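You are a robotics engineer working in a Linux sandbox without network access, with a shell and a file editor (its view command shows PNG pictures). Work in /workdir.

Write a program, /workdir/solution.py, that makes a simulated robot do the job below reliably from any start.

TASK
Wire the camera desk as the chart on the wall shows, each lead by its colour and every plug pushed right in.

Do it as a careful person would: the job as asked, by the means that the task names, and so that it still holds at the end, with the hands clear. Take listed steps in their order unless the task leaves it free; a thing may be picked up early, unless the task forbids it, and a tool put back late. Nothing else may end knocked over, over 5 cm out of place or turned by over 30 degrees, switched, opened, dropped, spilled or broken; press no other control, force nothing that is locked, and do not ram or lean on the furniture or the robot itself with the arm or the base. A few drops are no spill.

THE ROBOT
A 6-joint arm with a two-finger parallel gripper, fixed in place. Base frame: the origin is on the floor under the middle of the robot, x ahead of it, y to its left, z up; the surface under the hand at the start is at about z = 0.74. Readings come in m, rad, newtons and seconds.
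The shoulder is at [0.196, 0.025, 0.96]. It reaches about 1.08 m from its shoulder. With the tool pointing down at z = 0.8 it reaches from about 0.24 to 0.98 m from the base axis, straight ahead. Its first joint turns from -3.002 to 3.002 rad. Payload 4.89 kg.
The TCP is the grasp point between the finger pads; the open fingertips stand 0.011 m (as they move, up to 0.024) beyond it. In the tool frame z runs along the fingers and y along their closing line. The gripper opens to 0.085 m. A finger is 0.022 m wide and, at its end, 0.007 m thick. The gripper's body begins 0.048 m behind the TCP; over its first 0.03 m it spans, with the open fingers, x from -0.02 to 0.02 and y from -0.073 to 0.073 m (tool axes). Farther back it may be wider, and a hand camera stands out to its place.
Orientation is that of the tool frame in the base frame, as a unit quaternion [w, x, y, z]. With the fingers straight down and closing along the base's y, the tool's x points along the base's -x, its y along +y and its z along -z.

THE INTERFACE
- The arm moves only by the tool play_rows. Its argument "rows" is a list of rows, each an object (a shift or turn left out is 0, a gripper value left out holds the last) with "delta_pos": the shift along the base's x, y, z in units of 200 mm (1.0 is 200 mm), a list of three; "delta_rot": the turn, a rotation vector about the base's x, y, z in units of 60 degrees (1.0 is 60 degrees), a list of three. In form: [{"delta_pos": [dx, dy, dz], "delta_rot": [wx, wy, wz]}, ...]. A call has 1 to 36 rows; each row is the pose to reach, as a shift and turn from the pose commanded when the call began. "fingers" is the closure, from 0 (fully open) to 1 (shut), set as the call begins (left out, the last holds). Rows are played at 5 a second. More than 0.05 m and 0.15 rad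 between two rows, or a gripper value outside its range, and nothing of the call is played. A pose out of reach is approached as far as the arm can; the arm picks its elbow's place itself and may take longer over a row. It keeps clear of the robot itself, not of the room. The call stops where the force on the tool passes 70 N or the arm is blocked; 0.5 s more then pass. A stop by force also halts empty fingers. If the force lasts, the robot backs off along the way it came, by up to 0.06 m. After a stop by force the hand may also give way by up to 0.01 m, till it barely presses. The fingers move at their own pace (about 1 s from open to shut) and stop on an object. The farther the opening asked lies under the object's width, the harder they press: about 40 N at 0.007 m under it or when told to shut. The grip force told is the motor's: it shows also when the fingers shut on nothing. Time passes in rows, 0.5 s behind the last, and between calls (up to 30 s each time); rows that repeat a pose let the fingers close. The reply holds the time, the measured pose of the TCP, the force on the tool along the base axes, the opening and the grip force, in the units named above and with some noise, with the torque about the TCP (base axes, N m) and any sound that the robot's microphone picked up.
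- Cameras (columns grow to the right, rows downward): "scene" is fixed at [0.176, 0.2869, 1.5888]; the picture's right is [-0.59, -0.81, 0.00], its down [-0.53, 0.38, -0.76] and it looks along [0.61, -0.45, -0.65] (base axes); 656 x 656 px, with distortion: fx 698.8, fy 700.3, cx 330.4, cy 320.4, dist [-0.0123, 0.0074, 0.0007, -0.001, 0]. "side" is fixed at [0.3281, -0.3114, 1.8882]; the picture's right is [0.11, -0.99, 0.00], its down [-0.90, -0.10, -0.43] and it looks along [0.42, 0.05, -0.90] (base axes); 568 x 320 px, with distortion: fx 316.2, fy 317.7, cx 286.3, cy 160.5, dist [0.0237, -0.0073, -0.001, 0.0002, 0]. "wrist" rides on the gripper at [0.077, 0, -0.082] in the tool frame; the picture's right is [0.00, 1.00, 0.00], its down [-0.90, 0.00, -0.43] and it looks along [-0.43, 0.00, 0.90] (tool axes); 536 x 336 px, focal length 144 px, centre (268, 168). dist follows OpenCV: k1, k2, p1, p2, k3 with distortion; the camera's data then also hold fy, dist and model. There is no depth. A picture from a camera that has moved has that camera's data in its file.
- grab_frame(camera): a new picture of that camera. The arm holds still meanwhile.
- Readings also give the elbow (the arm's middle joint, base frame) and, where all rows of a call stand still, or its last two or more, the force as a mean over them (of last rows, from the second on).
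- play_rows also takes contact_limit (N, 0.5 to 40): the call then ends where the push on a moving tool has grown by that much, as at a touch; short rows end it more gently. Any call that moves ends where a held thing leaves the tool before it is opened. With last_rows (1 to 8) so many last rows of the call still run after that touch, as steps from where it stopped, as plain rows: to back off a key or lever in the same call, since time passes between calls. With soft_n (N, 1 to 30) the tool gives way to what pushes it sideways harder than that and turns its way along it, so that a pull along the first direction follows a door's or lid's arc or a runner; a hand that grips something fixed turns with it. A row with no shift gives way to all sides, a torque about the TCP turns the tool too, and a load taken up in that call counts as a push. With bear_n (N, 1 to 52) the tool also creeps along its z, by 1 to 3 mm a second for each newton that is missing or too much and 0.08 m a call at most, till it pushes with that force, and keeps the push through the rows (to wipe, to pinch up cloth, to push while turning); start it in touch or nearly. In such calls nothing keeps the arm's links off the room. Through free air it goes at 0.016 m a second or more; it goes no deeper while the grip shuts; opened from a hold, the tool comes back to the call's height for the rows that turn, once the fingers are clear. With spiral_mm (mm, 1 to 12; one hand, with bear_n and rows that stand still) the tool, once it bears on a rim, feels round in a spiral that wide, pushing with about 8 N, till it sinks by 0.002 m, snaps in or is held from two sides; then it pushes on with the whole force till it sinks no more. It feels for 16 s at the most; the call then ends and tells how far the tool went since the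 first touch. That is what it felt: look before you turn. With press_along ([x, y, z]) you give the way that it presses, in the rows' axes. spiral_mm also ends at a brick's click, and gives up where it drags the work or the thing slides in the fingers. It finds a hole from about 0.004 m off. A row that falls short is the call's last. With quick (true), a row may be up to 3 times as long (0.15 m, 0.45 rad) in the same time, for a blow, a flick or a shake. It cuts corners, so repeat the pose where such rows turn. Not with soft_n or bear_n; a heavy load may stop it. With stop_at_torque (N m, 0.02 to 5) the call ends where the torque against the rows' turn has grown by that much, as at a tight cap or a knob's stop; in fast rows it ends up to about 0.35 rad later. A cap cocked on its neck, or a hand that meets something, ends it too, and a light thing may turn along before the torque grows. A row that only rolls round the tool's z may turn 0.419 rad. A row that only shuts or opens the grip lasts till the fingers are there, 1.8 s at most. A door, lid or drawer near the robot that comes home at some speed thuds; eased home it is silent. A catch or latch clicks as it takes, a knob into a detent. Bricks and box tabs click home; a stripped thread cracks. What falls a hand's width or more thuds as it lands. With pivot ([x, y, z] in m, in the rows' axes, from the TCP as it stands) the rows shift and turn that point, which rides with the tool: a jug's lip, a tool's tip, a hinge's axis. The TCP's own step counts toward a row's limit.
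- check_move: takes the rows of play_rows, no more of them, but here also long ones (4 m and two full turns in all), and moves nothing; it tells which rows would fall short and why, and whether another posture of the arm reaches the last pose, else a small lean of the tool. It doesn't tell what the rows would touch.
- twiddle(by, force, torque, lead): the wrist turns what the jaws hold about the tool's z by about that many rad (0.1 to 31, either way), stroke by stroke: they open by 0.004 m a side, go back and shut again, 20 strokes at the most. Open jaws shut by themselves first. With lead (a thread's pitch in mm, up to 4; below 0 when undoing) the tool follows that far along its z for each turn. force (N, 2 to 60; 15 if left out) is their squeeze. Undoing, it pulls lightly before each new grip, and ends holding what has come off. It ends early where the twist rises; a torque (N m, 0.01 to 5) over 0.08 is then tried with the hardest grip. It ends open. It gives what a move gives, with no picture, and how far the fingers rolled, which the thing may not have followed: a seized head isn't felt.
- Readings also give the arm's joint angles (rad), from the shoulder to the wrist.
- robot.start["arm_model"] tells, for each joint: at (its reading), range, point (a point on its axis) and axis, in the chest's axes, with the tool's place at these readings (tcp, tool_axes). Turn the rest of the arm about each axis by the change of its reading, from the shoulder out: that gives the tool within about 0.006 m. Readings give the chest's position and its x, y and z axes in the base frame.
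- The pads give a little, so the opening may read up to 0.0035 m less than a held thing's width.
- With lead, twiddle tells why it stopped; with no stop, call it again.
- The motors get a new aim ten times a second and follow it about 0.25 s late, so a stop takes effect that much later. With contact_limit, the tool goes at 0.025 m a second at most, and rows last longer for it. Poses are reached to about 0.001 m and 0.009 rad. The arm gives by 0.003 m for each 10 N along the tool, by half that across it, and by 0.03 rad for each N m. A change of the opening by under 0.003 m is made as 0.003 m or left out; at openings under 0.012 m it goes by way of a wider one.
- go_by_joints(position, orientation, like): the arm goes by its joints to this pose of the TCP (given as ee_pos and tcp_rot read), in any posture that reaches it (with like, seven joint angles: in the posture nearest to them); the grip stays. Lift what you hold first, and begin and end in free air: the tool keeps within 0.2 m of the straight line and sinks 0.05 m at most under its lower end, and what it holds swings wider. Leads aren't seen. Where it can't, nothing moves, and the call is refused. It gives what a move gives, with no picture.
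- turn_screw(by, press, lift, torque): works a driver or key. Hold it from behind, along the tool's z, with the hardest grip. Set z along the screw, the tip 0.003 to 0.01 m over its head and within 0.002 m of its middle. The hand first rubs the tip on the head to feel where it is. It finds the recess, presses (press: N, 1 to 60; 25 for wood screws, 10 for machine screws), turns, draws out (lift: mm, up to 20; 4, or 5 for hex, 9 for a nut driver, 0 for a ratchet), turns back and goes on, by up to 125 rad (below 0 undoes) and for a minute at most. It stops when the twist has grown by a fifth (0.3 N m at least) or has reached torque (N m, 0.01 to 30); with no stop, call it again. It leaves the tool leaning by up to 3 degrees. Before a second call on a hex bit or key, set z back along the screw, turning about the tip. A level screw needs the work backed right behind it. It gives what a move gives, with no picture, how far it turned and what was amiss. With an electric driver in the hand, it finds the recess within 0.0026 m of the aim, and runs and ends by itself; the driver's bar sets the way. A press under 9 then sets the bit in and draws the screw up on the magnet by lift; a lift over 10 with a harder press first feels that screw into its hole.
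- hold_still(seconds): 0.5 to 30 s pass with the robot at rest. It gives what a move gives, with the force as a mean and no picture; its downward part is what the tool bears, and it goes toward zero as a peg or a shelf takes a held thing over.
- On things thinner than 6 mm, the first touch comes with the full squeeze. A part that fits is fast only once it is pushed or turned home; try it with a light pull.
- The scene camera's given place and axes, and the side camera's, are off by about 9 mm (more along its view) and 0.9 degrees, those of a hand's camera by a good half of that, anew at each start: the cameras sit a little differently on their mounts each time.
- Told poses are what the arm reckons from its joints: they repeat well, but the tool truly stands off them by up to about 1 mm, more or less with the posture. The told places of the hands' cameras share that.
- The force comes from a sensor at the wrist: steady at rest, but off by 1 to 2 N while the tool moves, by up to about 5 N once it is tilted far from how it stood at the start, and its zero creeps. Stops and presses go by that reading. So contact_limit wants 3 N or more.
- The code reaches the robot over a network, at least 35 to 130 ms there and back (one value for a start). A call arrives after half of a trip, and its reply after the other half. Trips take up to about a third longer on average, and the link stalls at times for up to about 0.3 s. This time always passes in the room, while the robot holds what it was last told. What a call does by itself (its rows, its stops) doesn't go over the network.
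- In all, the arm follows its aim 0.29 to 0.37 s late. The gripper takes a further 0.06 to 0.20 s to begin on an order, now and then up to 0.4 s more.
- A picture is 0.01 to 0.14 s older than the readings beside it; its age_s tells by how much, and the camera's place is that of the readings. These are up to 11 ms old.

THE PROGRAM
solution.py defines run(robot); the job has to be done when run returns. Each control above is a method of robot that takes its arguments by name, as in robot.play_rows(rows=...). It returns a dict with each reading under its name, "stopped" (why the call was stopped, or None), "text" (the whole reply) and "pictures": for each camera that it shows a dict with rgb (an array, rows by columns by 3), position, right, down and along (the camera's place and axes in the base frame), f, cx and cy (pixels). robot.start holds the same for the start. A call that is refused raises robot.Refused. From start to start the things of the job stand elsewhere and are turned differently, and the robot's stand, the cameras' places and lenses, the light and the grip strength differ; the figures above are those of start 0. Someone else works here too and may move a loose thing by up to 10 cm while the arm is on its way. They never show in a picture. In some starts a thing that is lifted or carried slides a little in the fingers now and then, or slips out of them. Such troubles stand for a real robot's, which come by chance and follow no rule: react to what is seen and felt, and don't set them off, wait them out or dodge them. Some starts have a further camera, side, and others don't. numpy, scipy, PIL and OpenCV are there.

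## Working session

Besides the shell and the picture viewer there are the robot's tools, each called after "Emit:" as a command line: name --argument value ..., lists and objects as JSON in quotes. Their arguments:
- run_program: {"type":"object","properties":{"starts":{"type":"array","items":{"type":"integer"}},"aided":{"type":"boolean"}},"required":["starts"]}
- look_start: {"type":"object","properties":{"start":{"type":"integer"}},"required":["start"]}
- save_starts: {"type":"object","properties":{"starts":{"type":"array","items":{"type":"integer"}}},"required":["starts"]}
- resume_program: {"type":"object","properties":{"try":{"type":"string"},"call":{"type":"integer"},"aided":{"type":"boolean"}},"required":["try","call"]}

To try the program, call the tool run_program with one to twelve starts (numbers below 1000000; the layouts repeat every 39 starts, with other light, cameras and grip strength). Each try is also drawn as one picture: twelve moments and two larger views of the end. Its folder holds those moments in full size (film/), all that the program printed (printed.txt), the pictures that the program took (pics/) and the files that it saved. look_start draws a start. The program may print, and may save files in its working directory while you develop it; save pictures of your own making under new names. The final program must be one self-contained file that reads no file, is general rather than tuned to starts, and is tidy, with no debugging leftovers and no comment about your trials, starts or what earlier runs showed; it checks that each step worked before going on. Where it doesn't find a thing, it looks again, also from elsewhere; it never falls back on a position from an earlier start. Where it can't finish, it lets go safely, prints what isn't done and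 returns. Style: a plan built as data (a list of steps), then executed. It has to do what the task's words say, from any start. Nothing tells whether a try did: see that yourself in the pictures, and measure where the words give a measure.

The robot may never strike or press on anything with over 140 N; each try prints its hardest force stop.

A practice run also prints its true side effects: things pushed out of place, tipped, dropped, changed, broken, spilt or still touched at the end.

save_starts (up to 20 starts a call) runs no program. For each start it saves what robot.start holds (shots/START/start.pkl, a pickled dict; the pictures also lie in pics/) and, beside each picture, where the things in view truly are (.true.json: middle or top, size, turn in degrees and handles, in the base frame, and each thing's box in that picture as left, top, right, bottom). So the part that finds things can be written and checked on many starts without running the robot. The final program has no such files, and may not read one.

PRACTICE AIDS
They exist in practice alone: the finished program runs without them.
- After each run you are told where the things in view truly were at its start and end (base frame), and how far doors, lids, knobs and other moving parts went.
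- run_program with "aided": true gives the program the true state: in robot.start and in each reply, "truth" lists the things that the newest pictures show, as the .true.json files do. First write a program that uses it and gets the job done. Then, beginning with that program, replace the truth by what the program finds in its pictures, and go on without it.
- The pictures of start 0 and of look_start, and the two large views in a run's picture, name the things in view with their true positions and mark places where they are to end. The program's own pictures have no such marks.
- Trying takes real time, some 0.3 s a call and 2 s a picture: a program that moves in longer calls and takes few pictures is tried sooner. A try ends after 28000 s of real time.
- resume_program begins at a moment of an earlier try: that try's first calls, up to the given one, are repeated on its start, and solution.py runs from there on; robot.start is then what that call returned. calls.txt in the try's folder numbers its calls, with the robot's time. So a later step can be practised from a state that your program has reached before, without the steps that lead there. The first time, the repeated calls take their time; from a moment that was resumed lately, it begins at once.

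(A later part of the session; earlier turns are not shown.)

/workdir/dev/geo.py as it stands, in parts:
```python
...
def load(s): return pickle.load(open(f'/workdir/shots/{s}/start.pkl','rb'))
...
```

Emit:
run_program --starts '[200,201,202,205,207,211,218,221,227,217]'

```text
start 200: the program ran to its end; ended at 709 s after 467 calls; force stops 0; side effects: none; picture: runs/016_start200/film.png
truly, at the start (base frame, m): red lead middle [0.689, 0.057, 0.743]; red plug middle [0.795, 0.103, 0.747], turned -85.0 degrees; red plug middle [0.801, 0.029, 0.747], turned -85.0 degrees; blue lead middle [0.672, -0.207, 0.745]; blue plug middle [0.741, -0.112, 0.747], turned -54.0 degrees; blue plug middle [0.781, -0.175, 0.747], turned -56.0 degrees; yellow lead middle [0.61, -0.272, 0.743]; yellow plug middle [0.7, -0.198, 0.747], turned -70.0 degrees; yellow plug middle [0.725, -0.27, 0.747], turned -70.0 degrees; green lead middle [0.627, -0.454, 0.743]; green plug middle [0.719, -0.369, 0.747], turned -65.0 degrees; green plug middle [0.751, -0.437, 0.747], turned -65.0 degrees; purple lead middle [0.693, -0.605, 0.743]; purple plug middle [0.801, -0.564, 0.747], turned -88.0 degrees; purple plug middle [0.804, -0.639, 0.747], turned -88.0 degrees
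truly, at the end (base frame, m): red lead middle [0.721, -0.025, 0.763]; red plug middle [0.825, 0.065, 0.78], turned -90.0 degrees; red plug middle [0.825, -0.115, 0.78], turned -90.0 degrees; blue lead middle [0.719, -0.099, 0.76]; blue plug middle [0.825, -0.03, 0.78], turned -90.0 degrees; blue plug middle [0.825, -0.168, 0.78], turned -90.0 degrees; yellow lead middle [0.723, -0.315, 0.759]; yellow plug middle [0.825, -0.22, 0.78], turned -90.0 degrees; yellow plug middle [0.825, -0.41, 0.78], turned -91.0 degrees; green lead middle [0.729, -0.389, 0.762]; green plug middle [0.836, -0.273, 0.78], turned -90.0 degrees; green plug middle [0.836, -0.505, 0.78], turned -90.0 degrees; purple lead middle [0.737, -0.462, 0.767]; purple plug middle [0.825, -0.326, 0.78], turned -90.0 degrees; purple plug middle [0.825, -0.6, 0.78], turned -91.0 degrees
purple lead, RECORDER in: the plug did not go in; looking again

start 201: the program ran to its end; ended at 3517 s after 2919 calls; force stops 0; side effects: none; picture: runs/016_start201/film.png
truly, at the start (base frame, m): red lead middle [0.558, 0.041, 0.745]; red plug middle [0.658, 0.099, 0.747], turned -79.0 degrees; red plug middle [0.673, 0.025, 0.747], turned -79.0 degrees; blue lead middle [0.514, -0.051, 0.744]; blue plug middle [0.631, -0.038, 0.748], turned -102.0 degrees; blue plug middle [0.609, -0.117, 0.747], turned -106.0 degrees; yellow lead middle [0.563, -0.162, 0.743]; yellow plug middle [0.686, -0.148, 0.747], turned -114.0 degrees; yellow plug middle [0.656, -0.217, 0.747], turned -114.0 degrees; green lead middle [0.552, -0.383, 0.743]; green plug middle [0.658, -0.316, 0.747], turned -74.0 degrees; green plug middle [0.678, -0.388, 0.747], turned -75.0 degrees; purple lead middle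 [0.6, -0.494, 0.743]; purple plug middle [0.716, -0.484, 0.747], turned -103.0 degrees; purple plug middle [0.698, -0.557, 0.747], turned -104.0 degrees
truly, at the end (base frame, m): red lead middle [0.621, 0.024, 0.763]; red plug middle [0.725, 0.115, 0.78], turned -89.0 degrees; red plug middle [0.725, -0.065, 0.78], turned -90.0 degrees; blue lead middle [0.619, -0.046, 0.76]; blue plug middle [0.725, 0.02, 0.78], turned -92.0 degrees; blue plug middle [0.725, -0.118, 0.78], turned -90.0 degrees; yellow lead middle [0.63, -0.292, 0.763]; yellow plug middle [0.725, -0.17, 0.78], turned -89.0 degrees; yellow plug middle [0.725, -0.36, 0.78], turned -90.0 degrees; green lead middle [0.628, -0.334, 0.762]; green plug middle [0.736, -0.223, 0.78], turned -90.0 degrees; green plug middle [0.736, -0.455, 0.78], turned -91.0 degrees; purple lead middle [0.634, -0.41, 0.768]; purple plug middle [0.725, -0.276, 0.78], turned -87.0 degrees; purple plug middle [0.725, -0.548, 0.78], turned -95.0 degrees
 RECORDER in: the purple plug is not where it was seen; looking again
purple lead, RECORDER in: the plug is not in
purple lead, RECORDER in: the purple plug is not where it was seen; looking again
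purple lead, RECORDER in: the purple plug is not where it was seen; looking again
purple lead, RECORDER in: the purple plug is not where it was seen; looking again
purple lead, RECORDER in: the purple plug is not where it was seen; looking again
purple lead, RECORDER in: the purple plug is not where it was seen; looking again
purple lead, RECORDER in: the purple plug is not where it was seen; looking again
purple lead, RECORDER in: the purple plug is not where it was seen; looking again
purple lead, RECORDER in: the purple plug is not where it was seen; looking again
purple lead, RECORDER in: the purple plug is not where it was seen; looking again
purple lead, RECORDER in: the purple plug is not where it was seen; looking again
purple lead, RECORDER in: the purple plug is not where it was seen; looking again
purple lead, RECORDER in: the purple plug is not where it was seen; looking again
purple lead, RECORDER in: the plug is not in
purple lead, RECORDER in: the purple plug is not where it was seen; looking again
purple lead, RECORDER in: the purple plug is not where it was seen; looking again
purple lead, RECORDER in: the purple plug is not where it was seen; looking again
purple lead, RECORDER in: the purple plug is not where it was seen; looking again
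purple lead, RECORDER in: the purple plug is not where it was seen; looking again
purple lead, RECORDER in: the purple plug is not where it was seen; looking again
purple lead, RECORDER in: the purple plug is not where it was seen; looking again
purple lead, RECORDER in: the purple plug is not where it was seen; looking again
purple lead, RECORDER in: the purple plug is not where it was seen; looking again
purple lead, RECORDER in: the purple plug is not where it was seen; looking again
purple lead, RECORDER in: the purple plug is not where it was seen; looking again
purple lead, RECORDER in: the purple plug is not where it was seen; looking again
purple lead, RECORDER in: the plug is not in
purple lead, RECORDER in: the purple plug is not where it was seen; looking again
purple lead, RECORDER in: the purple plug is not where it was seen; looking again
purple lead, RECORDER in: the purple plug is not where it was seen; looking again
Not done: see that every plug is right in (not right in: purple at RECORDER in).

start 202: the program ran to its end; ended at 789 s after 499 calls; force stops 0; side effects: none; picture: runs/016_start202/film.png
truly, at the start (base frame, m): red lead middle [0.51, -0.041, 0.743]; red plug middle [0.624, -0.019, 0.747], turned -98.0 degrees; red plug middle [0.613, -0.093, 0.747], turned -98.0 degrees; blue lead middle [0.612, -0.046, 0.751]; blue plug middle [0.723, -0.008, 0.747], turned -90.0 degrees; blue plug middle [0.723, -0.083, 0.747], turned -90.0 degrees; yellow lead middle [0.642, -0.217, 0.743]; yellow plug middle [0.732, -0.144, 0.747], turned -70.0 degrees; yellow plug middle [0.758, -0.215, 0.747], turned -70.0 degrees; green lead middle [0.625, -0.459, 0.743]; green plug middle [0.725, -0.404, 0.747], turned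 -64.0 degrees; green plug middle [0.757, -0.471, 0.747], turned -64.0 degrees; purple lead middle [0.511, -0.596, 0.743]; purple plug middle [0.598, -0.519, 0.747], turned -67.0 degrees; purple plug middle [0.627, -0.588, 0.747], turned -67.0 degrees
truly, at the end (base frame, m): red lead middle [0.671, -0.025, 0.763]; red plug middle [0.775, 0.065, 0.78], turned -90.0 degrees; red plug middle [0.775, -0.115, 0.78], turned -90.0 degrees; blue lead middle [0.667, -0.101, 0.763]; blue plug middle [0.775, -0.03, 0.78], turned -90.0 degrees; blue plug middle [0.775, -0.168, 0.78], turned -90.0 degrees; yellow lead middle [0.673, -0.315, 0.761]; yellow plug middle [0.775, -0.221, 0.78], turned -90.0 degrees; yellow plug middle [0.775, -0.41, 0.78], turned -91.0 degrees; green lead middle [0.681, -0.379, 0.761]; green plug middle [0.786, -0.273, 0.78], turned -90.0 degrees; green plug middle [0.786, -0.505, 0.78], turned -90.0 degrees; purple lead middle [0.687, -0.462, 0.767]; purple plug middle [0.775, -0.326, 0.78], turned -89.0 degrees; purple plug middle [0.775, -0.6, 0.78], turned -91.0 degrees
yellow lead, MONITOR in: the plug did not go in; looking again

start 205: the program ran to its end; ended at 706 s after 457 calls; force stops 0; side effects: none; picture: runs/016_start205/film.png
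truly, at the start (base frame, m): red lead middle [0.672, 0.17, 0.743]; red plug middle [0.768, 0.233, 0.747], turned -76.0 degrees; red plug middle [0.787, 0.161, 0.747], turned -76.0 degrees; blue lead middle [0.606, -0.045, 0.744]; blue plug middle [0.698, 0.027, 0.747], turned -71.0 degrees; blue plug middle [0.722, -0.046, 0.748], turned -71.0 degrees; yellow lead middle [0.634, -0.11, 0.745]; yellow plug middle [0.746, -0.126, 0.747], turned -117.0 degrees; yellow plug middle [0.72, -0.186, 0.747], turned -113.0 degrees; green lead middle [0.654, -0.234, 0.744]; green plug middle [0.773, -0.279, 0.747], turned -129.0 degrees; green plug middle [0.725, -0.337, 0.747], turned -129.0 degrees; purple lead middle [0.688, -0.363, 0.743]; purple plug middle [0.804, -0.369, 0.747], turned -111.0 degrees; purple plug middle [0.776, -0.438, 0.747], turned -111.0 degrees
truly, at the end (base frame, m): red lead middle [0.721, 0.075, 0.763]; red plug middle [0.825, 0.165, 0.78], turned -90.0 degrees; red plug middle [0.825, -0.015, 0.78], turned -90.0 degrees; blue lead middle [0.72, -0.006, 0.758]; blue plug middle [0.826, 0.07, 0.78], turned -90.0 degrees; blue plug middle [0.825, -0.068, 0.78], turned -89.0 degrees; yellow lead middle [0.723, -0.216, 0.759]; yellow plug middle [0.825, -0.12, 0.78], turned -90.0 degrees; yellow plug middle [0.825, -0.31, 0.78], turned -90.0 degrees; green lead middle [0.729, -0.291, 0.765]; green plug middle [0.836, -0.173, 0.78], turned -90.0 degrees; green plug middle [0.836, -0.405, 0.78], turned -90.0 degrees; purple lead middle [0.737, -0.362, 0.765]; purple plug middle [0.825, -0.226, 0.78], turned -89.0 degrees; purple plug middle [0.825, -0.5, 0.78], turned -92.0 degrees

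start 207: the program ran to its end; ended at 811 s after 537 calls; force stops 0; side effects: none; picture: runs/016_start207/film.png
truly, at the start (base frame, m): red lead middle [0.666, 0.112, 0.743]; red plug middle [0.764, 0.169, 0.747], turned -79.0 degrees; red plug middle [0.783, 0.096, 0.747], turned -79.0 degrees; blue lead middle [0.618, 0.005, 0.743]; blue plug middle [0.729, 0.04, 0.747], turned -91.0 degrees; blue plug middle [0.728, -0.04, 0.747], turned -96.0 degrees; yellow lead middle [0.66, -0.13, 0.743]; yellow plug middle [0.776, -0.134, 0.747], turned -111.0 degrees; yellow plug middle [0.749, -0.204, 0.747], turned -111.0 degrees; green lead middle [0.672, -0.383, 0.745]; green plug middle [0.762, -0.302, 0.747], turned -65.0 degrees; green plug middle [0.8, -0.362, 0.747], turned -67.0 degrees; purple lead middle [0.673, -0.405, 0.745]; purple plug middle [0.786, -0.43, 0.748], turned -122.0 degrees; purple plug middle [0.746, -0.496, 0.747], turned -122.0 degrees
truly, at the end (base frame, m): red lead middle [0.721, 0.075, 0.764]; red plug middle [0.825, 0.165, 0.78], turned -90.0 degrees; red plug middle [0.825, -0.015, 0.78], turned -90.0 degrees; blue lead middle [0.719, 0.001, 0.76]; blue plug middle [0.825, 0.07, 0.78], turned -90.0 degrees; blue plug middle [0.825, -0.067, 0.78], turned -90.0 degrees; yellow lead middle [0.723, -0.214, 0.759]; yellow plug middle [0.825, -0.121, 0.78], turned -90.0 degrees; yellow plug middle [0.825, -0.31, 0.78], turned -91.0 degrees; green lead middle [0.728, -0.289, 0.767]; green plug middle [0.836, -0.173, 0.78], turned -90.0 degrees; green plug middle [0.836, -0.405, 0.78], turned -90.0 degrees; purple lead middle [0.737, -0.363, 0.766]; purple plug middle [0.825, -0.226, 0.78], turned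 -88.0 degrees; purple plug middle [0.825, -0.5, 0.78], turned -91.0 degrees

start 211: the program ran to its end; ended at 755 s after 497 calls; force stops 0; side effects: none; picture: runs/016_start211/film.png
truly, at the start (base frame, m): red lead middle [0.656, 0.132, 0.743]; red plug middle [0.77, 0.113, 0.747], turned -118.0 degrees; red plug middle [0.735, 0.047, 0.747], turned -118.0 degrees; blue lead middle [0.634, -0.124, 0.743]; blue plug middle [0.725, -0.053, 0.747], turned -71.0 degrees; blue plug middle [0.75, -0.124, 0.747], turned -71.0 degrees; yellow lead middle [0.656, -0.275, 0.743]; yellow plug middle [0.766, -0.241, 0.747], turned -92.0 degrees; yellow plug middle [0.764, -0.316, 0.747], turned -92.0 degrees; green lead middle [0.543, -0.297, 0.744]; green plug middle [0.668, -0.275, 0.747], turned -97.0 degrees; green plug middle [0.657, -0.35, 0.747], turned -98.0 degrees; purple lead middle [0.657, -0.517, 0.743]; purple plug middle [0.773, -0.519, 0.747], turned -110.0 degrees; purple plug middle [0.748, -0.59, 0.747], turned -110.0 degrees
truly, at the end (base frame, m): red lead middle [0.721, -0.025, 0.763]; red plug middle [0.825, 0.065, 0.78], turned -90.0 degrees; red plug middle [0.825, -0.115, 0.78], turned -91.0 degrees; blue lead middle [0.719, -0.1, 0.76]; blue plug middle [0.825, -0.031, 0.78], turned -89.0 degrees; blue plug middle [0.825, -0.168, 0.78], turned -90.0 degrees; yellow lead middle [0.723, -0.315, 0.759]; yellow plug middle [0.825, -0.221, 0.78], turned -89.0 degrees; yellow plug middle [0.825, -0.41, 0.78], turned -91.0 degrees; green lead middle [0.729, -0.389, 0.763]; green plug middle [0.836, -0.273, 0.78], turned -90.0 degrees; green plug middle [0.836, -0.505, 0.78], turned -90.0 degrees; purple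 lead middle [0.737, -0.463, 0.767]; purple plug middle [0.825, -0.326, 0.78], turned -89.0 degrees; purple plug middle [0.825, -0.6, 0.78], turned -91.0 degrees
blue lead, switcher CAM 2: the plug did not go in; looking again

start 218: the program ran to its end; ended at 630 s after 424 calls; force stops 0; side effects: none; picture: runs/016_start218/film.png
truly, at the start (base frame, m): red lead middle [0.591, 0.028, 0.743]; red plug middle [0.692, 0.085, 0.747], turned -80.0 degrees; red plug middle [0.705, 0.011, 0.747], turned -79.0 degrees; blue lead middle [0.619, -0.175, 0.743]; blue plug middle [0.691, -0.085, 0.747], turned -58.0 degrees; blue plug middle [0.731, -0.148, 0.747], turned -58.0 degrees; yellow lead middle [0.609, -0.201, 0.746]; yellow plug middle [0.726, -0.235, 0.748], turned -122.0 degrees; yellow plug middle [0.679, -0.282, 0.747], turned -117.0 degrees; green lead middle [0.621, -0.425, 0.743]; green plug middle [0.739, -0.382, 0.747], turned -87.0 degrees; green plug middle [0.743, -0.456, 0.747], turned -87.0 degrees; purple lead middle [0.636, -0.55, 0.743]; purple plug middle [0.751, -0.536, 0.747], turned -102.0 degrees; purple plug middle [0.736, -0.609, 0.747], turned -102.0 degrees
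truly, at the end (base frame, m): red lead middle [0.721, -0.024, 0.764]; red plug middle [0.825, 0.064, 0.78], turned -90.0 degrees; red plug middle [0.825, -0.115, 0.78], turned -91.0 degrees; blue lead middle [0.719, -0.099, 0.76]; blue plug middle [0.825, -0.03, 0.78], turned -90.0 degrees; blue plug middle [0.825, -0.167, 0.78], turned -90.0 degrees; yellow lead middle [0.723, -0.316, 0.76]; yellow plug middle [0.825, -0.221, 0.78], turned -88.0 degrees; yellow plug middle [0.825, -0.41, 0.78], turned -90.0 degrees; green lead middle [0.729, -0.389, 0.763]; green plug middle [0.836, -0.273, 0.78], turned -90.0 degrees; green plug middle [0.836, -0.505, 0.78], turned -90.0 degrees; purple lead middle [0.737, -0.463, 0.767]; purple plug middle [0.825, -0.326, 0.78], turned -89.0 degrees; purple plug middle [0.825, -0.6, 0.78], turned -91.0 degrees

start 221: the program ran to its end; ended at 782 s after 523 calls; force stops 0; side effects: none; picture: runs/016_start221/film.png
truly, at the start (base frame, m): red lead middle [0.584, 0.01, 0.743]; red plug middle [0.681, 0.074, 0.747], turned -75.0 degrees; red plug middle [0.7, 0.001, 0.747], turned -75.0 degrees; blue lead middle [0.583, -0.156, 0.745]; blue plug middle [0.683, -0.101, 0.747], turned -81.0 degrees; blue plug middle [0.699, -0.175, 0.747], turned -81.0 degrees; yellow lead middle [0.538, -0.23, 0.744]; yellow plug middle [0.655, -0.231, 0.748], turned -110.0 degrees; yellow plug middle [0.625, -0.308, 0.747], turned -113.0 degrees; green lead middle [0.542, -0.451, 0.745]; green plug middle [0.639, -0.37, 0.747], turned -66.0 degrees; green plug middle [0.667, -0.441, 0.747], turned -69.0 degrees; purple lead middle [0.53, -0.539, 0.744]; purple plug middle [0.64, -0.506, 0.748], turned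 -93.0 degrees; purple plug middle [0.64, -0.587, 0.747], turned -95.0 degrees
truly, at the end (base frame, m): red lead middle [0.621, -0.025, 0.763]; red plug middle [0.725, 0.065, 0.78], turned -89.0 degrees; red plug middle [0.725, -0.115, 0.78], turned -91.0 degrees; blue lead middle [0.624, -0.12, 0.762]; blue plug middle [0.725, -0.03, 0.78], turned -90.0 degrees; blue plug middle [0.725, -0.168, 0.78], turned -90.0 degrees; yellow lead middle [0.631, -0.292, 0.76]; yellow plug middle [0.725, -0.219, 0.78], turned -92.0 degrees; yellow plug middle [0.725, -0.41, 0.78], turned -91.0 degrees; green lead middle [0.632, -0.397, 0.76]; green plug middle [0.736, -0.273, 0.78], turned -89.0 degrees; green plug middle [0.736, -0.505, 0.78], turned -90.0 degrees; purple lead middle [0.64, -0.464, 0.761]; purple plug middle [0.725, -0.326, 0.78], turned -89.0 degrees; purple plug middle [0.725, -0.6, 0.78], turned -91.0 degrees

start 227: the program ran to its end; ended at 1268 s after 831 calls; force stops 0; side effects: none; picture: runs/016_start227/film.png
truly, at the start (base frame, m): red lead middle [0.668, 0.127, 0.743]; red plug middle [0.784, 0.137, 0.747], turned -104.0 degrees; red plug middle [0.765, 0.064, 0.747], turned -104.0 degrees; blue lead middle [0.552, -0.111, 0.743]; blue plug middle [0.661, -0.071, 0.747], turned -89.0 degrees; blue plug middle [0.663, -0.146, 0.747], turned -88.0 degrees; yellow lead middle [0.579, -0.276, 0.747]; yellow plug middle [0.683, -0.222, 0.747], turned -82.0 degrees; yellow plug middle [0.69, -0.294, 0.747], turned -81.0 degrees; green lead middle [0.606, -0.383, 0.745]; green plug middle [0.722, -0.339, 0.747], turned -88.0 degrees; green plug middle [0.729, -0.412, 0.747], turned -84.0 degrees; purple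 lead middle [0.599, -0.547, 0.743]; purple plug middle [0.7, -0.491, 0.747], turned -79.0 degrees; purple plug middle [0.714, -0.564, 0.747], turned -79.0 degrees
truly, at the end (base frame, m): red lead middle [0.671, -0.024, 0.763]; red plug middle [0.775, 0.065, 0.78], turned -89.0 degrees; red plug middle [0.775, -0.114, 0.78], turned -92.0 degrees; blue lead middle [0.669, -0.098, 0.76]; blue plug middle [0.775, -0.03, 0.78], turned -90.0 degrees; blue plug middle [0.775, -0.167, 0.78], turned -90.0 degrees; yellow lead middle [0.674, -0.317, 0.76]; yellow plug middle [0.775, -0.22, 0.78], turned -89.0 degrees; yellow plug middle [0.775, -0.41, 0.78], turned -90.0 degrees; green lead middle [0.68, -0.389, 0.763]; green plug middle [0.786, -0.273, 0.78], turned -90.0 degrees; green plug middle [0.786, -0.505, 0.78], turned -90.0 degrees; purple lead middle [0.687, -0.463, 0.768]; purple plug middle [0.775, -0.326, 0.78], turned -89.0 degrees; purple plug middle [0.775, -0.6, 0.78], turned -91.0 degrees
blue lead, HOB CAM out: the plug slipped out; looking again
yellow lead, MONITOR in: something lay under the fingers; looking again
yellow lead, MONITOR in: something lay under the fingers; looking again
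Left for later: plug the yellow lead into MONITOR in (the plug is not in).
purple lead, RECORDER in: the plug slid too far in the fingers; looking again
yellow lead, MONITOR in: the plug slipped out; looking again

start 217: the program ran to its end; ended at 602 s after 374 calls; force stops 0; side effects: none; picture: runs/016_start217/film.png
truly, at the start (base frame, m): red lead middle [0.054, 0.447, 0.745]; red plug middle [0.005, 0.55, 0.747], turned 7.0 degrees; red plug middle [0.074, 0.563, 0.747], turned 7.0 degrees; blue lead middle [0.088, 0.527, 0.743]; blue plug middle [0.056, 0.638, 0.747], turned -3.0 degrees; blue plug middle [0.131, 0.634, 0.747], turned -3.0 degrees; yellow lead middle [0.302, 0.488, 0.745]; yellow plug middle [0.258, 0.591, 0.747], turned 5.0 degrees; yellow plug middle [0.32, 0.603, 0.747], turned 8.0 degrees; green lead middle [0.358, 0.515, 0.743]; green plug middle [0.405, 0.631, 0.747], turned -40.0 degrees; green plug middle [0.463, 0.584, 0.747], turned -39.0 degrees; purple lead middle [0.674, 0.518, 0.743]; purple plug middle [0.621, 0.621, 0.747], turned 8.0 degrees; purple plug middle [0.696, 0.632, 0.747], turned 8.0 degrees
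truly, at the end (base frame, m): red lead middle [0.074, 0.571, 0.763]; red plug middle [-0.015, 0.675, 0.78], turned 0.0 degrees; red plug middle [0.165, 0.675, 0.78], turned -1.0 degrees; blue lead middle [0.149, 0.569, 0.76]; blue plug middle [0.08, 0.675, 0.78], turned 0.0 degrees; blue plug middle [0.218, 0.675, 0.78], turned 0.0 degrees; yellow lead middle [0.365, 0.573, 0.76]; yellow plug middle [0.27, 0.675, 0.78], turned 1.0 degrees; yellow plug middle [0.46, 0.675, 0.78], turned 0.0 degrees; green lead middle [0.439, 0.58, 0.76]; green plug middle [0.322, 0.686, 0.78], turned 0.0 degrees; green plug middle [0.555, 0.686, 0.78], turned 0.0 degrees; purple lead middle [0.512, 0.587, 0.767]; purple plug middle [0.375, 0.675, 0.78], turned 1.0 degrees; purple plug middle [0.65, 0.675, 0.78], turned -1.0 degrees
red lead, switcher CAM 1: something lay under the fingers; looking again
```

```bash
cd /workdir; uniq -c runs/016_start201/printed.txt | head -60; ls runs/016_start201 runs/016_start201/film; ls runs/016_start201/pics | wc -l; head -5 runs/016_start201/calls.txt
```

```text
      1 purple lead, RECORDER in: something lay under the fingers; looking again
      9 purple lead, RECORDER in: the purple plug is not where it was seen; looking again
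      1 Left for later: plug the purple lead into RECORDER in (the plug is not in).
     12 purple lead, RECORDER in: the purple plug is not where it was seen; looking again
      1 purple lead, RECORDER in: the plug is not in
     12 purple lead, RECORDER in: the purple plug is not where it was seen; looking again
      1 purple lead, RECORDER in: the plug is not in
     12 purple lead, RECORDER in: the purple plug is not where it was seen; looking again
      1 purple lead, RECORDER in: the plug is not in
      3 purple lead, RECORDER in: the purple plug is not where it was seen; looking again
      1 Not done: see that every plug is right in (not right in: purple at RECORDER in).
runs/016_start201:
calls.txt
film
film.png
pics
printed.txt
solution.py

runs/016_start201/film:
00_0s.png
01_64s.png
02_147s.png
03_363s.png
04_626s.png
05_858s.png
06_1179s.png
07_1617s.png
08_2098s.png
09_2585s.png
10_3018s.png
11_3517s.png
2822
1 0.1 s grab_frame
2 0.1 s grab_frame
3 0.2 s grab_frame
4 4.3 s play_rows
5 4.4 s grab_frame
```

View /workdir/runs/016_start201/film.png

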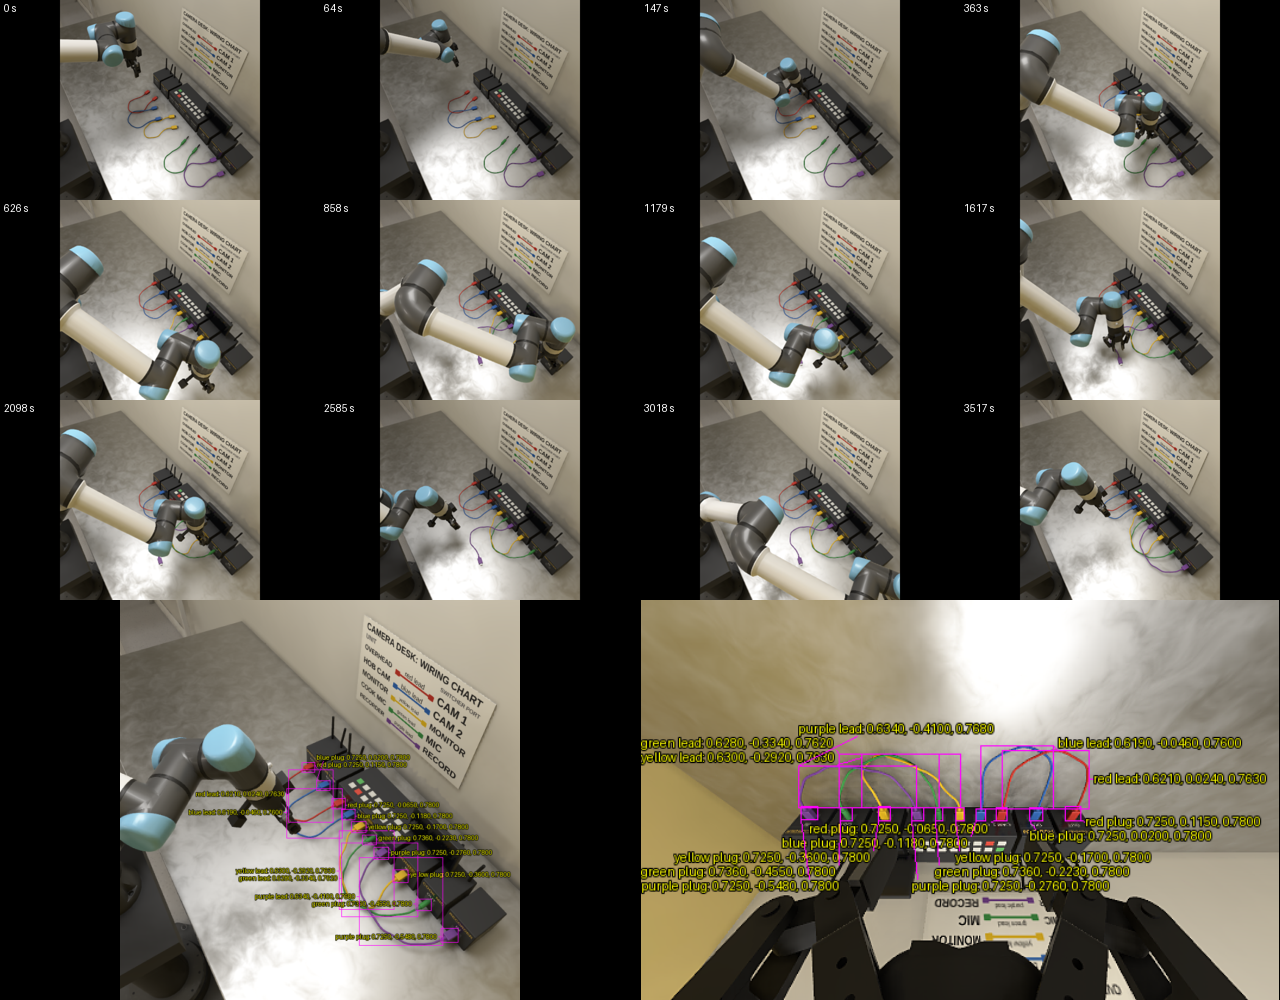

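```bash
cd /workdir; ls runs/016_start201/pics | sed -n '1000,1006p'; python3 - <<'EOF'
import json,glob,numpy as np
fs=sorted(glob.glob('/workdir/runs/016_start201/pics/*wrist.json'), key=lambda f:int(f.split('/')[-1].split('_')[0]))
print(len(fs)); print(open(fs[400]).read())
for f in fs[150:420]:
    j=json.load(open(f))
    if j['position'][2]<0.965: print(f.split('/')[-1], np.round(j['position'],3), np.round(j['along'],2))
EOF
```

```text
1872_wrist.png
1874_wrist.json
1874_wrist.png
1876_wrist.json
1876_wrist.png
1878_wrist.json
1878_wrist.png
1405
{"position": [0.3073, -0.2897, 0.9698], "right": [-0.0018, 1.0, 0.0008], "down": [0.7498, 0.0008, 0.6617], "along": [0.6617, 0.0017, -0.7498], "f": 144.1, "cx": 268.0, "cy": 168.0, "age_s": 0.05}
423_wrist.json [ 0.558 -0.272  0.895] [ 0.3  -0.58 -0.76]
426_wrist.json [ 0.566 -0.288  0.827] [ 0.29 -0.58 -0.76]
430_wrist.json [ 0.582 -0.454  0.852] [ 0.71 -0.   -0.71]
437_wrist.json [ 0.571 -0.37   0.955] [ 0.61  0.   -0.79]
439_wrist.json [ 0.503 -0.45   0.932] [ 0.71  0.   -0.7 ]
445_wrist.json [ 0.572 -0.689  0.955] [ 0.61 -0.   -0.79]
451_wrist.json [ 0.421 -0.37   0.955] [ 0.61  0.01 -0.79]
453_wrist.json [ 0.353 -0.449  0.932] [ 0.71 -0.   -0.7 ]
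468_wrist.json [ 0.571 -0.369  0.956] [ 0.61  0.   -0.8 ]
470_wrist.json [ 0.503 -0.449  0.932] [ 0.71  0.   -0.7 ]
477_wrist.json [ 0.572 -0.689  0.956] [ 0.6 -0.  -0.8]
479_wrist.json [ 0.42  -0.689  0.955] [ 0.61  0.   -0.79]
485_wrist.json [ 0.353 -0.449  0.932] [ 0.71  0.   -0.7 ]
487_wrist.json [ 0.421 -0.369  0.955] [ 0.61  0.   -0.79]
504_wrist.json [ 0.57  -0.369  0.954] [ 0.61  0.01 -0.79]
506_wrist.json [ 0.502 -0.449  0.932] [ 0.71 -0.   -0.7 ]
512_wrist.json [ 0.571 -0.689  0.954] [ 0.61  0.   -0.79]
514_wrist.json [ 0.42  -0.69   0.955] [ 0.61  0.   -0.79]
520_wrist.json [ 0.353 -0.45   0.931] [ 0.72  0.   -0.7 ]
522_wrist.json [ 0.421 -0.37   0.956] [ 0.61  0.   -0.79]
539_wrist.json [ 0.571 -0.37   0.955] [ 0.61  0.01 -0.79]
541_wrist.json [ 0.503 -0.449  0.932] [ 0.71  0.   -0.7 ]
547_wrist.json [ 0.571 -0.689  0.954] [ 0.61  0.   -0.79]
549_wrist.json [ 0.57  -0.69   0.956] [ 0.61  0.   -0.79]
551_wrist.json [ 0.421 -0.69   0.955] [ 0.61  0.   -0.79]
561_wrist.json [ 0.503 -0.45   0.932] [ 0.71  0.   -0.7 ]
564_wrist.json [ 0.353 -0.449  0.932] [ 0.71  0.   -0.7 ]
566_wrist.json [ 0.571 -0.369  0.955] [ 0.61  0.   -0.79]
568_wrist.json [ 0.42  -0.37   0.956] [ 0.61  0.   -0.79]
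578_wrist.json [ 0.521 -0.205  0.887] [-0.2  -0.68 -0.7 ]
584_wrist.json [ 0.57  -0.369  0.955] [ 0.61  0.   -0.79]
586_wrist.json [ 0.503 -0.45   0.932] [ 0.71 -0.   -0.7 ]
592_wrist.json [ 0.571 -0.689  0.955] [ 0.61 -0.   -0.79]
594_wrist.json [ 0.57  -0.689  0.955] [ 0.61 -0.   -0.79]
596_wrist.json [ 0.421 -0.69   0.956] [ 0.61  0.01 -0.79]
607_wrist.json [ 0.504 -0.45   0.933] [ 0.71  0.   -0.7 ]
609_wrist.json [ 0.353 -0.449  0.932] [ 0.71  0.   -0.7 ]
611_wrist.json [ 0.571 -0.369  0.954] [ 0.61  0.   -0.79]
613_wrist.json [ 0.42  -0.37   0.955] [ 0.61  0.   -0.79]
623_wrist.json [ 0.503 -0.129  0.932] [ 0.71 -0.   -0.7 ]
625_wrist.json [ 0.354 -0.13   0.931] [ 0.72  0.   -0.7 ]
627_wrist.json [ 0.52  -0.205  0.887] [-0.2  -0.69 -0.7 ]
633_wrist.json [ 0.571 -0.369  0.955] [ 0.61  0.   -0.79]
635_wrist.json [ 0.503 -0.45   0.932] [ 0.71 -0.   -0.7 ]
642_wrist.json [ 0.571 -0.69   0.956] [ 0.61  0.   -0.79]
644_wrist.json [ 0.57  -0.689  0.956] [ 0.61 -0.   -0.79]
646_wrist.json [ 0.421 -0.689  0.955] [ 0.61  0.   -0.79]
656_wrist.json [ 0.503 -0.449  0.932] [ 0.71  0.   -0.7 ]
658_wrist.json [ 0.352 -0.449  0.932] [ 0.72  0.   -0.7 ]
660_wrist.json [ 0.57  -0.37   0.954] [ 0.61  0.   -0.79]
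662_wrist.json [ 0.421 -0.37   0.956] [ 0.61  0.   -0.79]
672_wrist.json [ 0.502 -0.129  0.932] [ 0.71 -0.   -0.7 ]
674_wrist.json [ 0.353 -0.13   0.931] [ 0.71  0.   -0.7 ]
676_wrist.json [ 0.523 -0.206  0.887] [-0.21 -0.68 -0.7 ]
683_wrist.json [ 0.571 -0.369  0.955] [ 0.61 -0.   -0.79]
685_wrist.json [ 0.503 -0.45   0.932] [ 0.71  0.   -0.7 ]
691_wrist.json [ 0.571 -0.69   0.955] [ 0.61  0.01 -0.79]
693_wrist.json [ 0.571 -0.689  0.956] [ 0.61 -0.   -0.8 ]
695_wrist.json [ 0.42  -0.69   0.955] [ 0.61  0.01 -0.79]
705_wrist.json [ 0.504 -0.45   0.932] [ 0.71  0.   -0.7 ]
707_wrist.json [ 0.352 -0.449  0.932] [ 0.71  0.   -0.7 ]
709_wrist.json [ 0.571 -0.369  0.954] [ 0.61  0.   -0.79]
711_wrist.json [ 0.42  -0.37   0.956] [ 0.61  0.   -0.79]
721_wrist.json [ 0.502 -0.13   0.932] [ 0.71  0.   -0.7 ]
723_wrist.json [ 0.353 -0.129  0.931] [ 0.71  0.   -0.7 ]
726_wrist.json [ 0.523 -0.207  0.888] [-0.21 -0.68 -0.7 ]
732_wrist.json [ 0.571 -0.37   0.955] [ 0.61 -0.   -0.79]
734_wrist.json [ 0.503 -0.449  0.932] [ 0.71  0.   -0.7 ]
740_wrist.json [ 0.571 -0.69   0.955] [ 0.61  0.01 -0.79]
742_wrist.json [ 0.571 -0.689  0.955] [ 0.61 -0.   -0.79]
744_wrist.json [ 0.42  -0.69   0.955] [ 0.61  0.   -0.8 ]
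754_wrist.json [ 0.503 -0.45   0.933] [ 0.71  0.01 -0.7 ]
756_wrist.json [ 0.353 -0.45   0.931] [ 0.72 -0.   -0.7 ]
758_wrist.json [ 0.571 -0.369  0.955] [ 0.61  0.   -0.79]
760_wrist.json [ 0.42  -0.37   0.956] [ 0.61  0.   -0.79]
770_wrist.json [ 0.503 -0.129  0.933] [ 0.71  0.   -0.71]
772_wrist.json [ 0.353 -0.129  0.931] [ 0.72 -0.   -0.7 ]
775_wrist.json [ 0.521 -0.206  0.888] [-0.2  -0.68 -0.71]
781_wrist.json [ 0.57  -0.37   0.955] [ 0.61  0.01 -0.79]
783_wrist.json [ 0.503 -0.449  0.932] [ 0.71  0.   -0.7 ]
789_wrist.json [ 0.571 -0.689  0.955] [ 0.61  0.01 -0.79]
791_wrist.json [ 0.572 -0.689  0.956] [ 0.61  0.   -0.8 ]
793_wrist.json [ 0.421 -0.69   0.956] [ 0.61 -0.   -0.79]
803_wrist.json [ 0.504 -0.45   0.932] [ 0.71  0.   -0.7 ]
805_wrist.json [ 0.353 -0.45   0.931] [ 0.71  0.   -0.7 ]
807_wrist.json [ 0.571 -0.369  0.956] [ 0.61 -0.   -0.79]
809_wrist.json [ 0.421 -0.369  0.955] [ 0.61 -0.   -0.79]
819_wrist.json [ 0.503 -0.13   0.932] [ 0.71  0.   -0.7 ]
821_wrist.json [ 0.353 -0.129  0.931] [ 0.71  0.   -0.7 ]
824_wrist.json [ 0.523 -0.206  0.888] [-0.21 -0.68 -0.71]
830_wrist.json [ 0.571 -0.37   0.956] [ 0.61  0.   -0.8 ]
832_wrist.json [ 0.502 -0.449  0.932] [ 0.72  0.   -0.7 ]
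838_wrist.json [ 0.571 -0.689  0.954] [ 0.61 -0.   -0.79]
840_wrist.json [ 0.571 -0.689  0.954] [ 0.61 -0.   -0.79]
842_wrist.json [ 0.421 -0.691  0.956] [ 0.61  0.01 -0.79]
852_wrist.json [ 0.503 -0.448  0.932] [ 0.71  0.   -0.7 ]
854_wrist.json [ 0.354 -0.45   0.932] [ 0.71  0.   -0.7 ]
856_wrist.json [ 0.57  -0.37   0.955] [ 0.61  0.   -0.79]
858_wrist.json [ 0.421 -0.369  0.956] [ 0.61  0.   -0.79]
868_wrist.json [ 0.503 -0.129  0.932] [ 0.71  0.   -0.7 ]
870_wrist.json [ 0.353 -0.13   0.931] [ 0.71  0.   -0.7 ]
872_wrist.json [ 0.522 -0.205  0.887] [-0.21 -0.68 -0.7 ]
879_wrist.json [ 0.571 -0.37   0.956] [ 0.61  0.   -0.79]
881_wrist.json [ 0.502 -0.449  0.931] [ 0.72  0.   -0.7 ]
887_wrist.json [ 0.571 -0.689  0.955] [ 0.61 -0.   -0.79]
889_wrist.json [ 0.571 -0.688  0.956] [ 0.61 -0.   -0.79]
891_wrist.json [ 0.42  -0.69   0.955] [ 0.61  0.01 -0.79]
901_wrist.json [ 0.503 -0.449  0.932] [ 0.71  0.   -0.7 ]
903_wrist.json [ 0.353 -0.45   0.932] [ 0.71  0.   -0.7 ]
905_wrist.json [ 0.571 -0.368  0.955] [ 0.61 -0.   -0.79]
907_wrist.json [ 0.42  -0.37   0.955] [ 0.61  0.   -0.79]
917_wrist.json [ 0.503 -0.129  0.933] [ 0.71 -0.   -0.7 ]
919_wrist.json [ 0.353 -0.13   0.931] [ 0.72  0.   -0.7 ]
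921_wrist.json [ 0.522 -0.206  0.888] [-0.21 -0.68 -0.7 ]
927_wrist.json [ 0.571 -0.37   0.954] [ 0.61  0.01 -0.79]
930_wrist.json [ 0.503 -0.449  0.933] [ 0.71 -0.01 -0.7 ]
936_wrist.json [ 0.571 -0.69   0.955] [ 0.61  0.   -0.79]
938_wrist.json [ 0.57  -0.69   0.955] [ 0.61  0.   -0.79]
940_wrist.json [ 0.421 -0.69   0.956] [ 0.61  0.01 -0.79]
950_wrist.json [ 0.503 -0.45   0.933] [ 0.71  0.   -0.7 ]
952_wrist.json [ 0.354 -0.449  0.931] [ 0.71  0.   -0.7 ]
954_wrist.json [ 0.57  -0.369  0.956] [ 0.61  0.   -0.79]
956_wrist.json [ 0.421 -0.37   0.955] [ 0.61  0.   -0.79]
966_wrist.json [ 0.502 -0.13   0.932] [ 0.72  0.   -0.7 ]
968_wrist.json [ 0.354 -0.129  0.932] [ 0.71  0.   -0.7 ]
970_wrist.json [ 0.523 -0.206  0.887] [-0.21 -0.68 -0.7 ]
972_wrist.json [ 0.571 -0.689  0.955] [ 0.61  0.   -0.8 ]
978_wrist.json [ 0.502 -0.449  0.932] [ 0.72 -0.   -0.7 ]
980_wrist.json [ 0.571 -0.37   0.955] [ 0.61  0.   -0.79]
986_wrist.json [ 0.503 -0.13   0.932] [ 0.71  0.   -0.7 ]
989_wrist.json [ 0.571 -0.05   0.955] [ 0.61  0.01 -0.79]
995_wrist.json [0.503 0.19  0.932] [ 0.72  0.   -0.7 ]
997_wrist.json [0.571 0.271 0.955] [ 0.61  0.   -0.79]
999_wrist.json [ 0.354 -0.13   0.932] [ 0.71  0.   -0.7 ]
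```

```bash
cd /workdir/dev; python3 - <<'EOF'
import cv2, numpy as np
P='/workdir/runs/016_start201/pics/'
ims=[cv2.imread(P+f'{k}_wrist.png') for k in (423,426,430,578,627,625)]
ims=[cv2.resize(i[20:260,108:428],None,fx=2,fy=2,interpolation=cv2.INTER_CUBIC) for i in ims]
cv2.imwrite('a.png',np.vstack([np.hstack(ims[:2]),np.hstack(ims[2:4]),np.hstack(ims[4:])]))
EOF
cat /workdir/runs/016_start201/calls.txt | sed -n '420,436p;520,582p' | tr '\n' ';'
```

```text
420 653.8 s grab_frame;421 655.4 s play_rows;422 655.4 s grab_frame;423 657.2 s play_rows;424 657.3 s grab_frame;425 659.3 s play_rows;426 659.4 s grab_frame;427 661.2 s play_rows;428 661.2 s grab_frame;429 663.6 s play_rows;430 663.7 s grab_frame;431 665.5 s play_rows;432 665.5 s grab_frame;433 667.5 s play_rows;434 667.6 s grab_frame;435 669.5 s play_rows;436 669.6 s grab_frame;520 781.6 s grab_frame;521 784.2 s play_rows;522 784.3 s grab_frame;523 786.1 s play_rows;524 786.2 s grab_frame;525 792.9 s play_rows;526 793.0 s grab_frame;527 797.1 s play_rows;528 797.2 s grab_frame;529 799.2 s play_rows;530 799.3 s grab_frame;531 801.1 s play_rows;532 801.1 s grab_frame;533 802.7 s play_rows;534 802.8 s grab_frame;535 804.6 s play_rows;536 804.6 s grab_frame;537 806.6 s play_rows;538 806.7 s grab_frame;539 808.5 s play_rows;540 808.6 s grab_frame;541 810.3 s play_rows;542 810.4 s grab_frame;543 812.2 s play_rows;544 812.3 s grab_frame;545 813.9 s play_rows;546 813.9 s grab_frame;547 815.8 s play_rows;548 815.8 s grab_frame;549 818.4 s play_rows;550 818.5 s grab_frame;551 820.3 s play_rows;552 820.3 s grab_frame;553 821.9 s play_rows;554 822.0 s grab_frame;555 823.8 s play_rows;556 823.9 s grab_frame;557 826.0 s play_rows;558 826.1 s grab_frame;559 827.9 s play_rows;560 828.0 s grab_frame;561 829.6 s play_rows;562 829.6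 s grab_frame;563 831.4 s play_rows;564 831.5 s grab_frame;565 834.1 s play_rows;566 834.1 s grab_frame;567 835.9 s play_rows;568 836.0 s grab_frame;569 837.6 s play_rows;570 837.6 s grab_frame;571 839.4 s play_rows;572 839.5 s grab_frame;573 846.5 s play_rows;574 846.5 s grab_frame;575 850.8 s play_rows;576 850.8 s grab_frame;577 852.8 s play_rows;578 853.0 s grab_frame;579 854.8 s play_rows;580 854.8 s grab_frame;581 856.4 s play_rows;582 856.5 s grab_frame;
```

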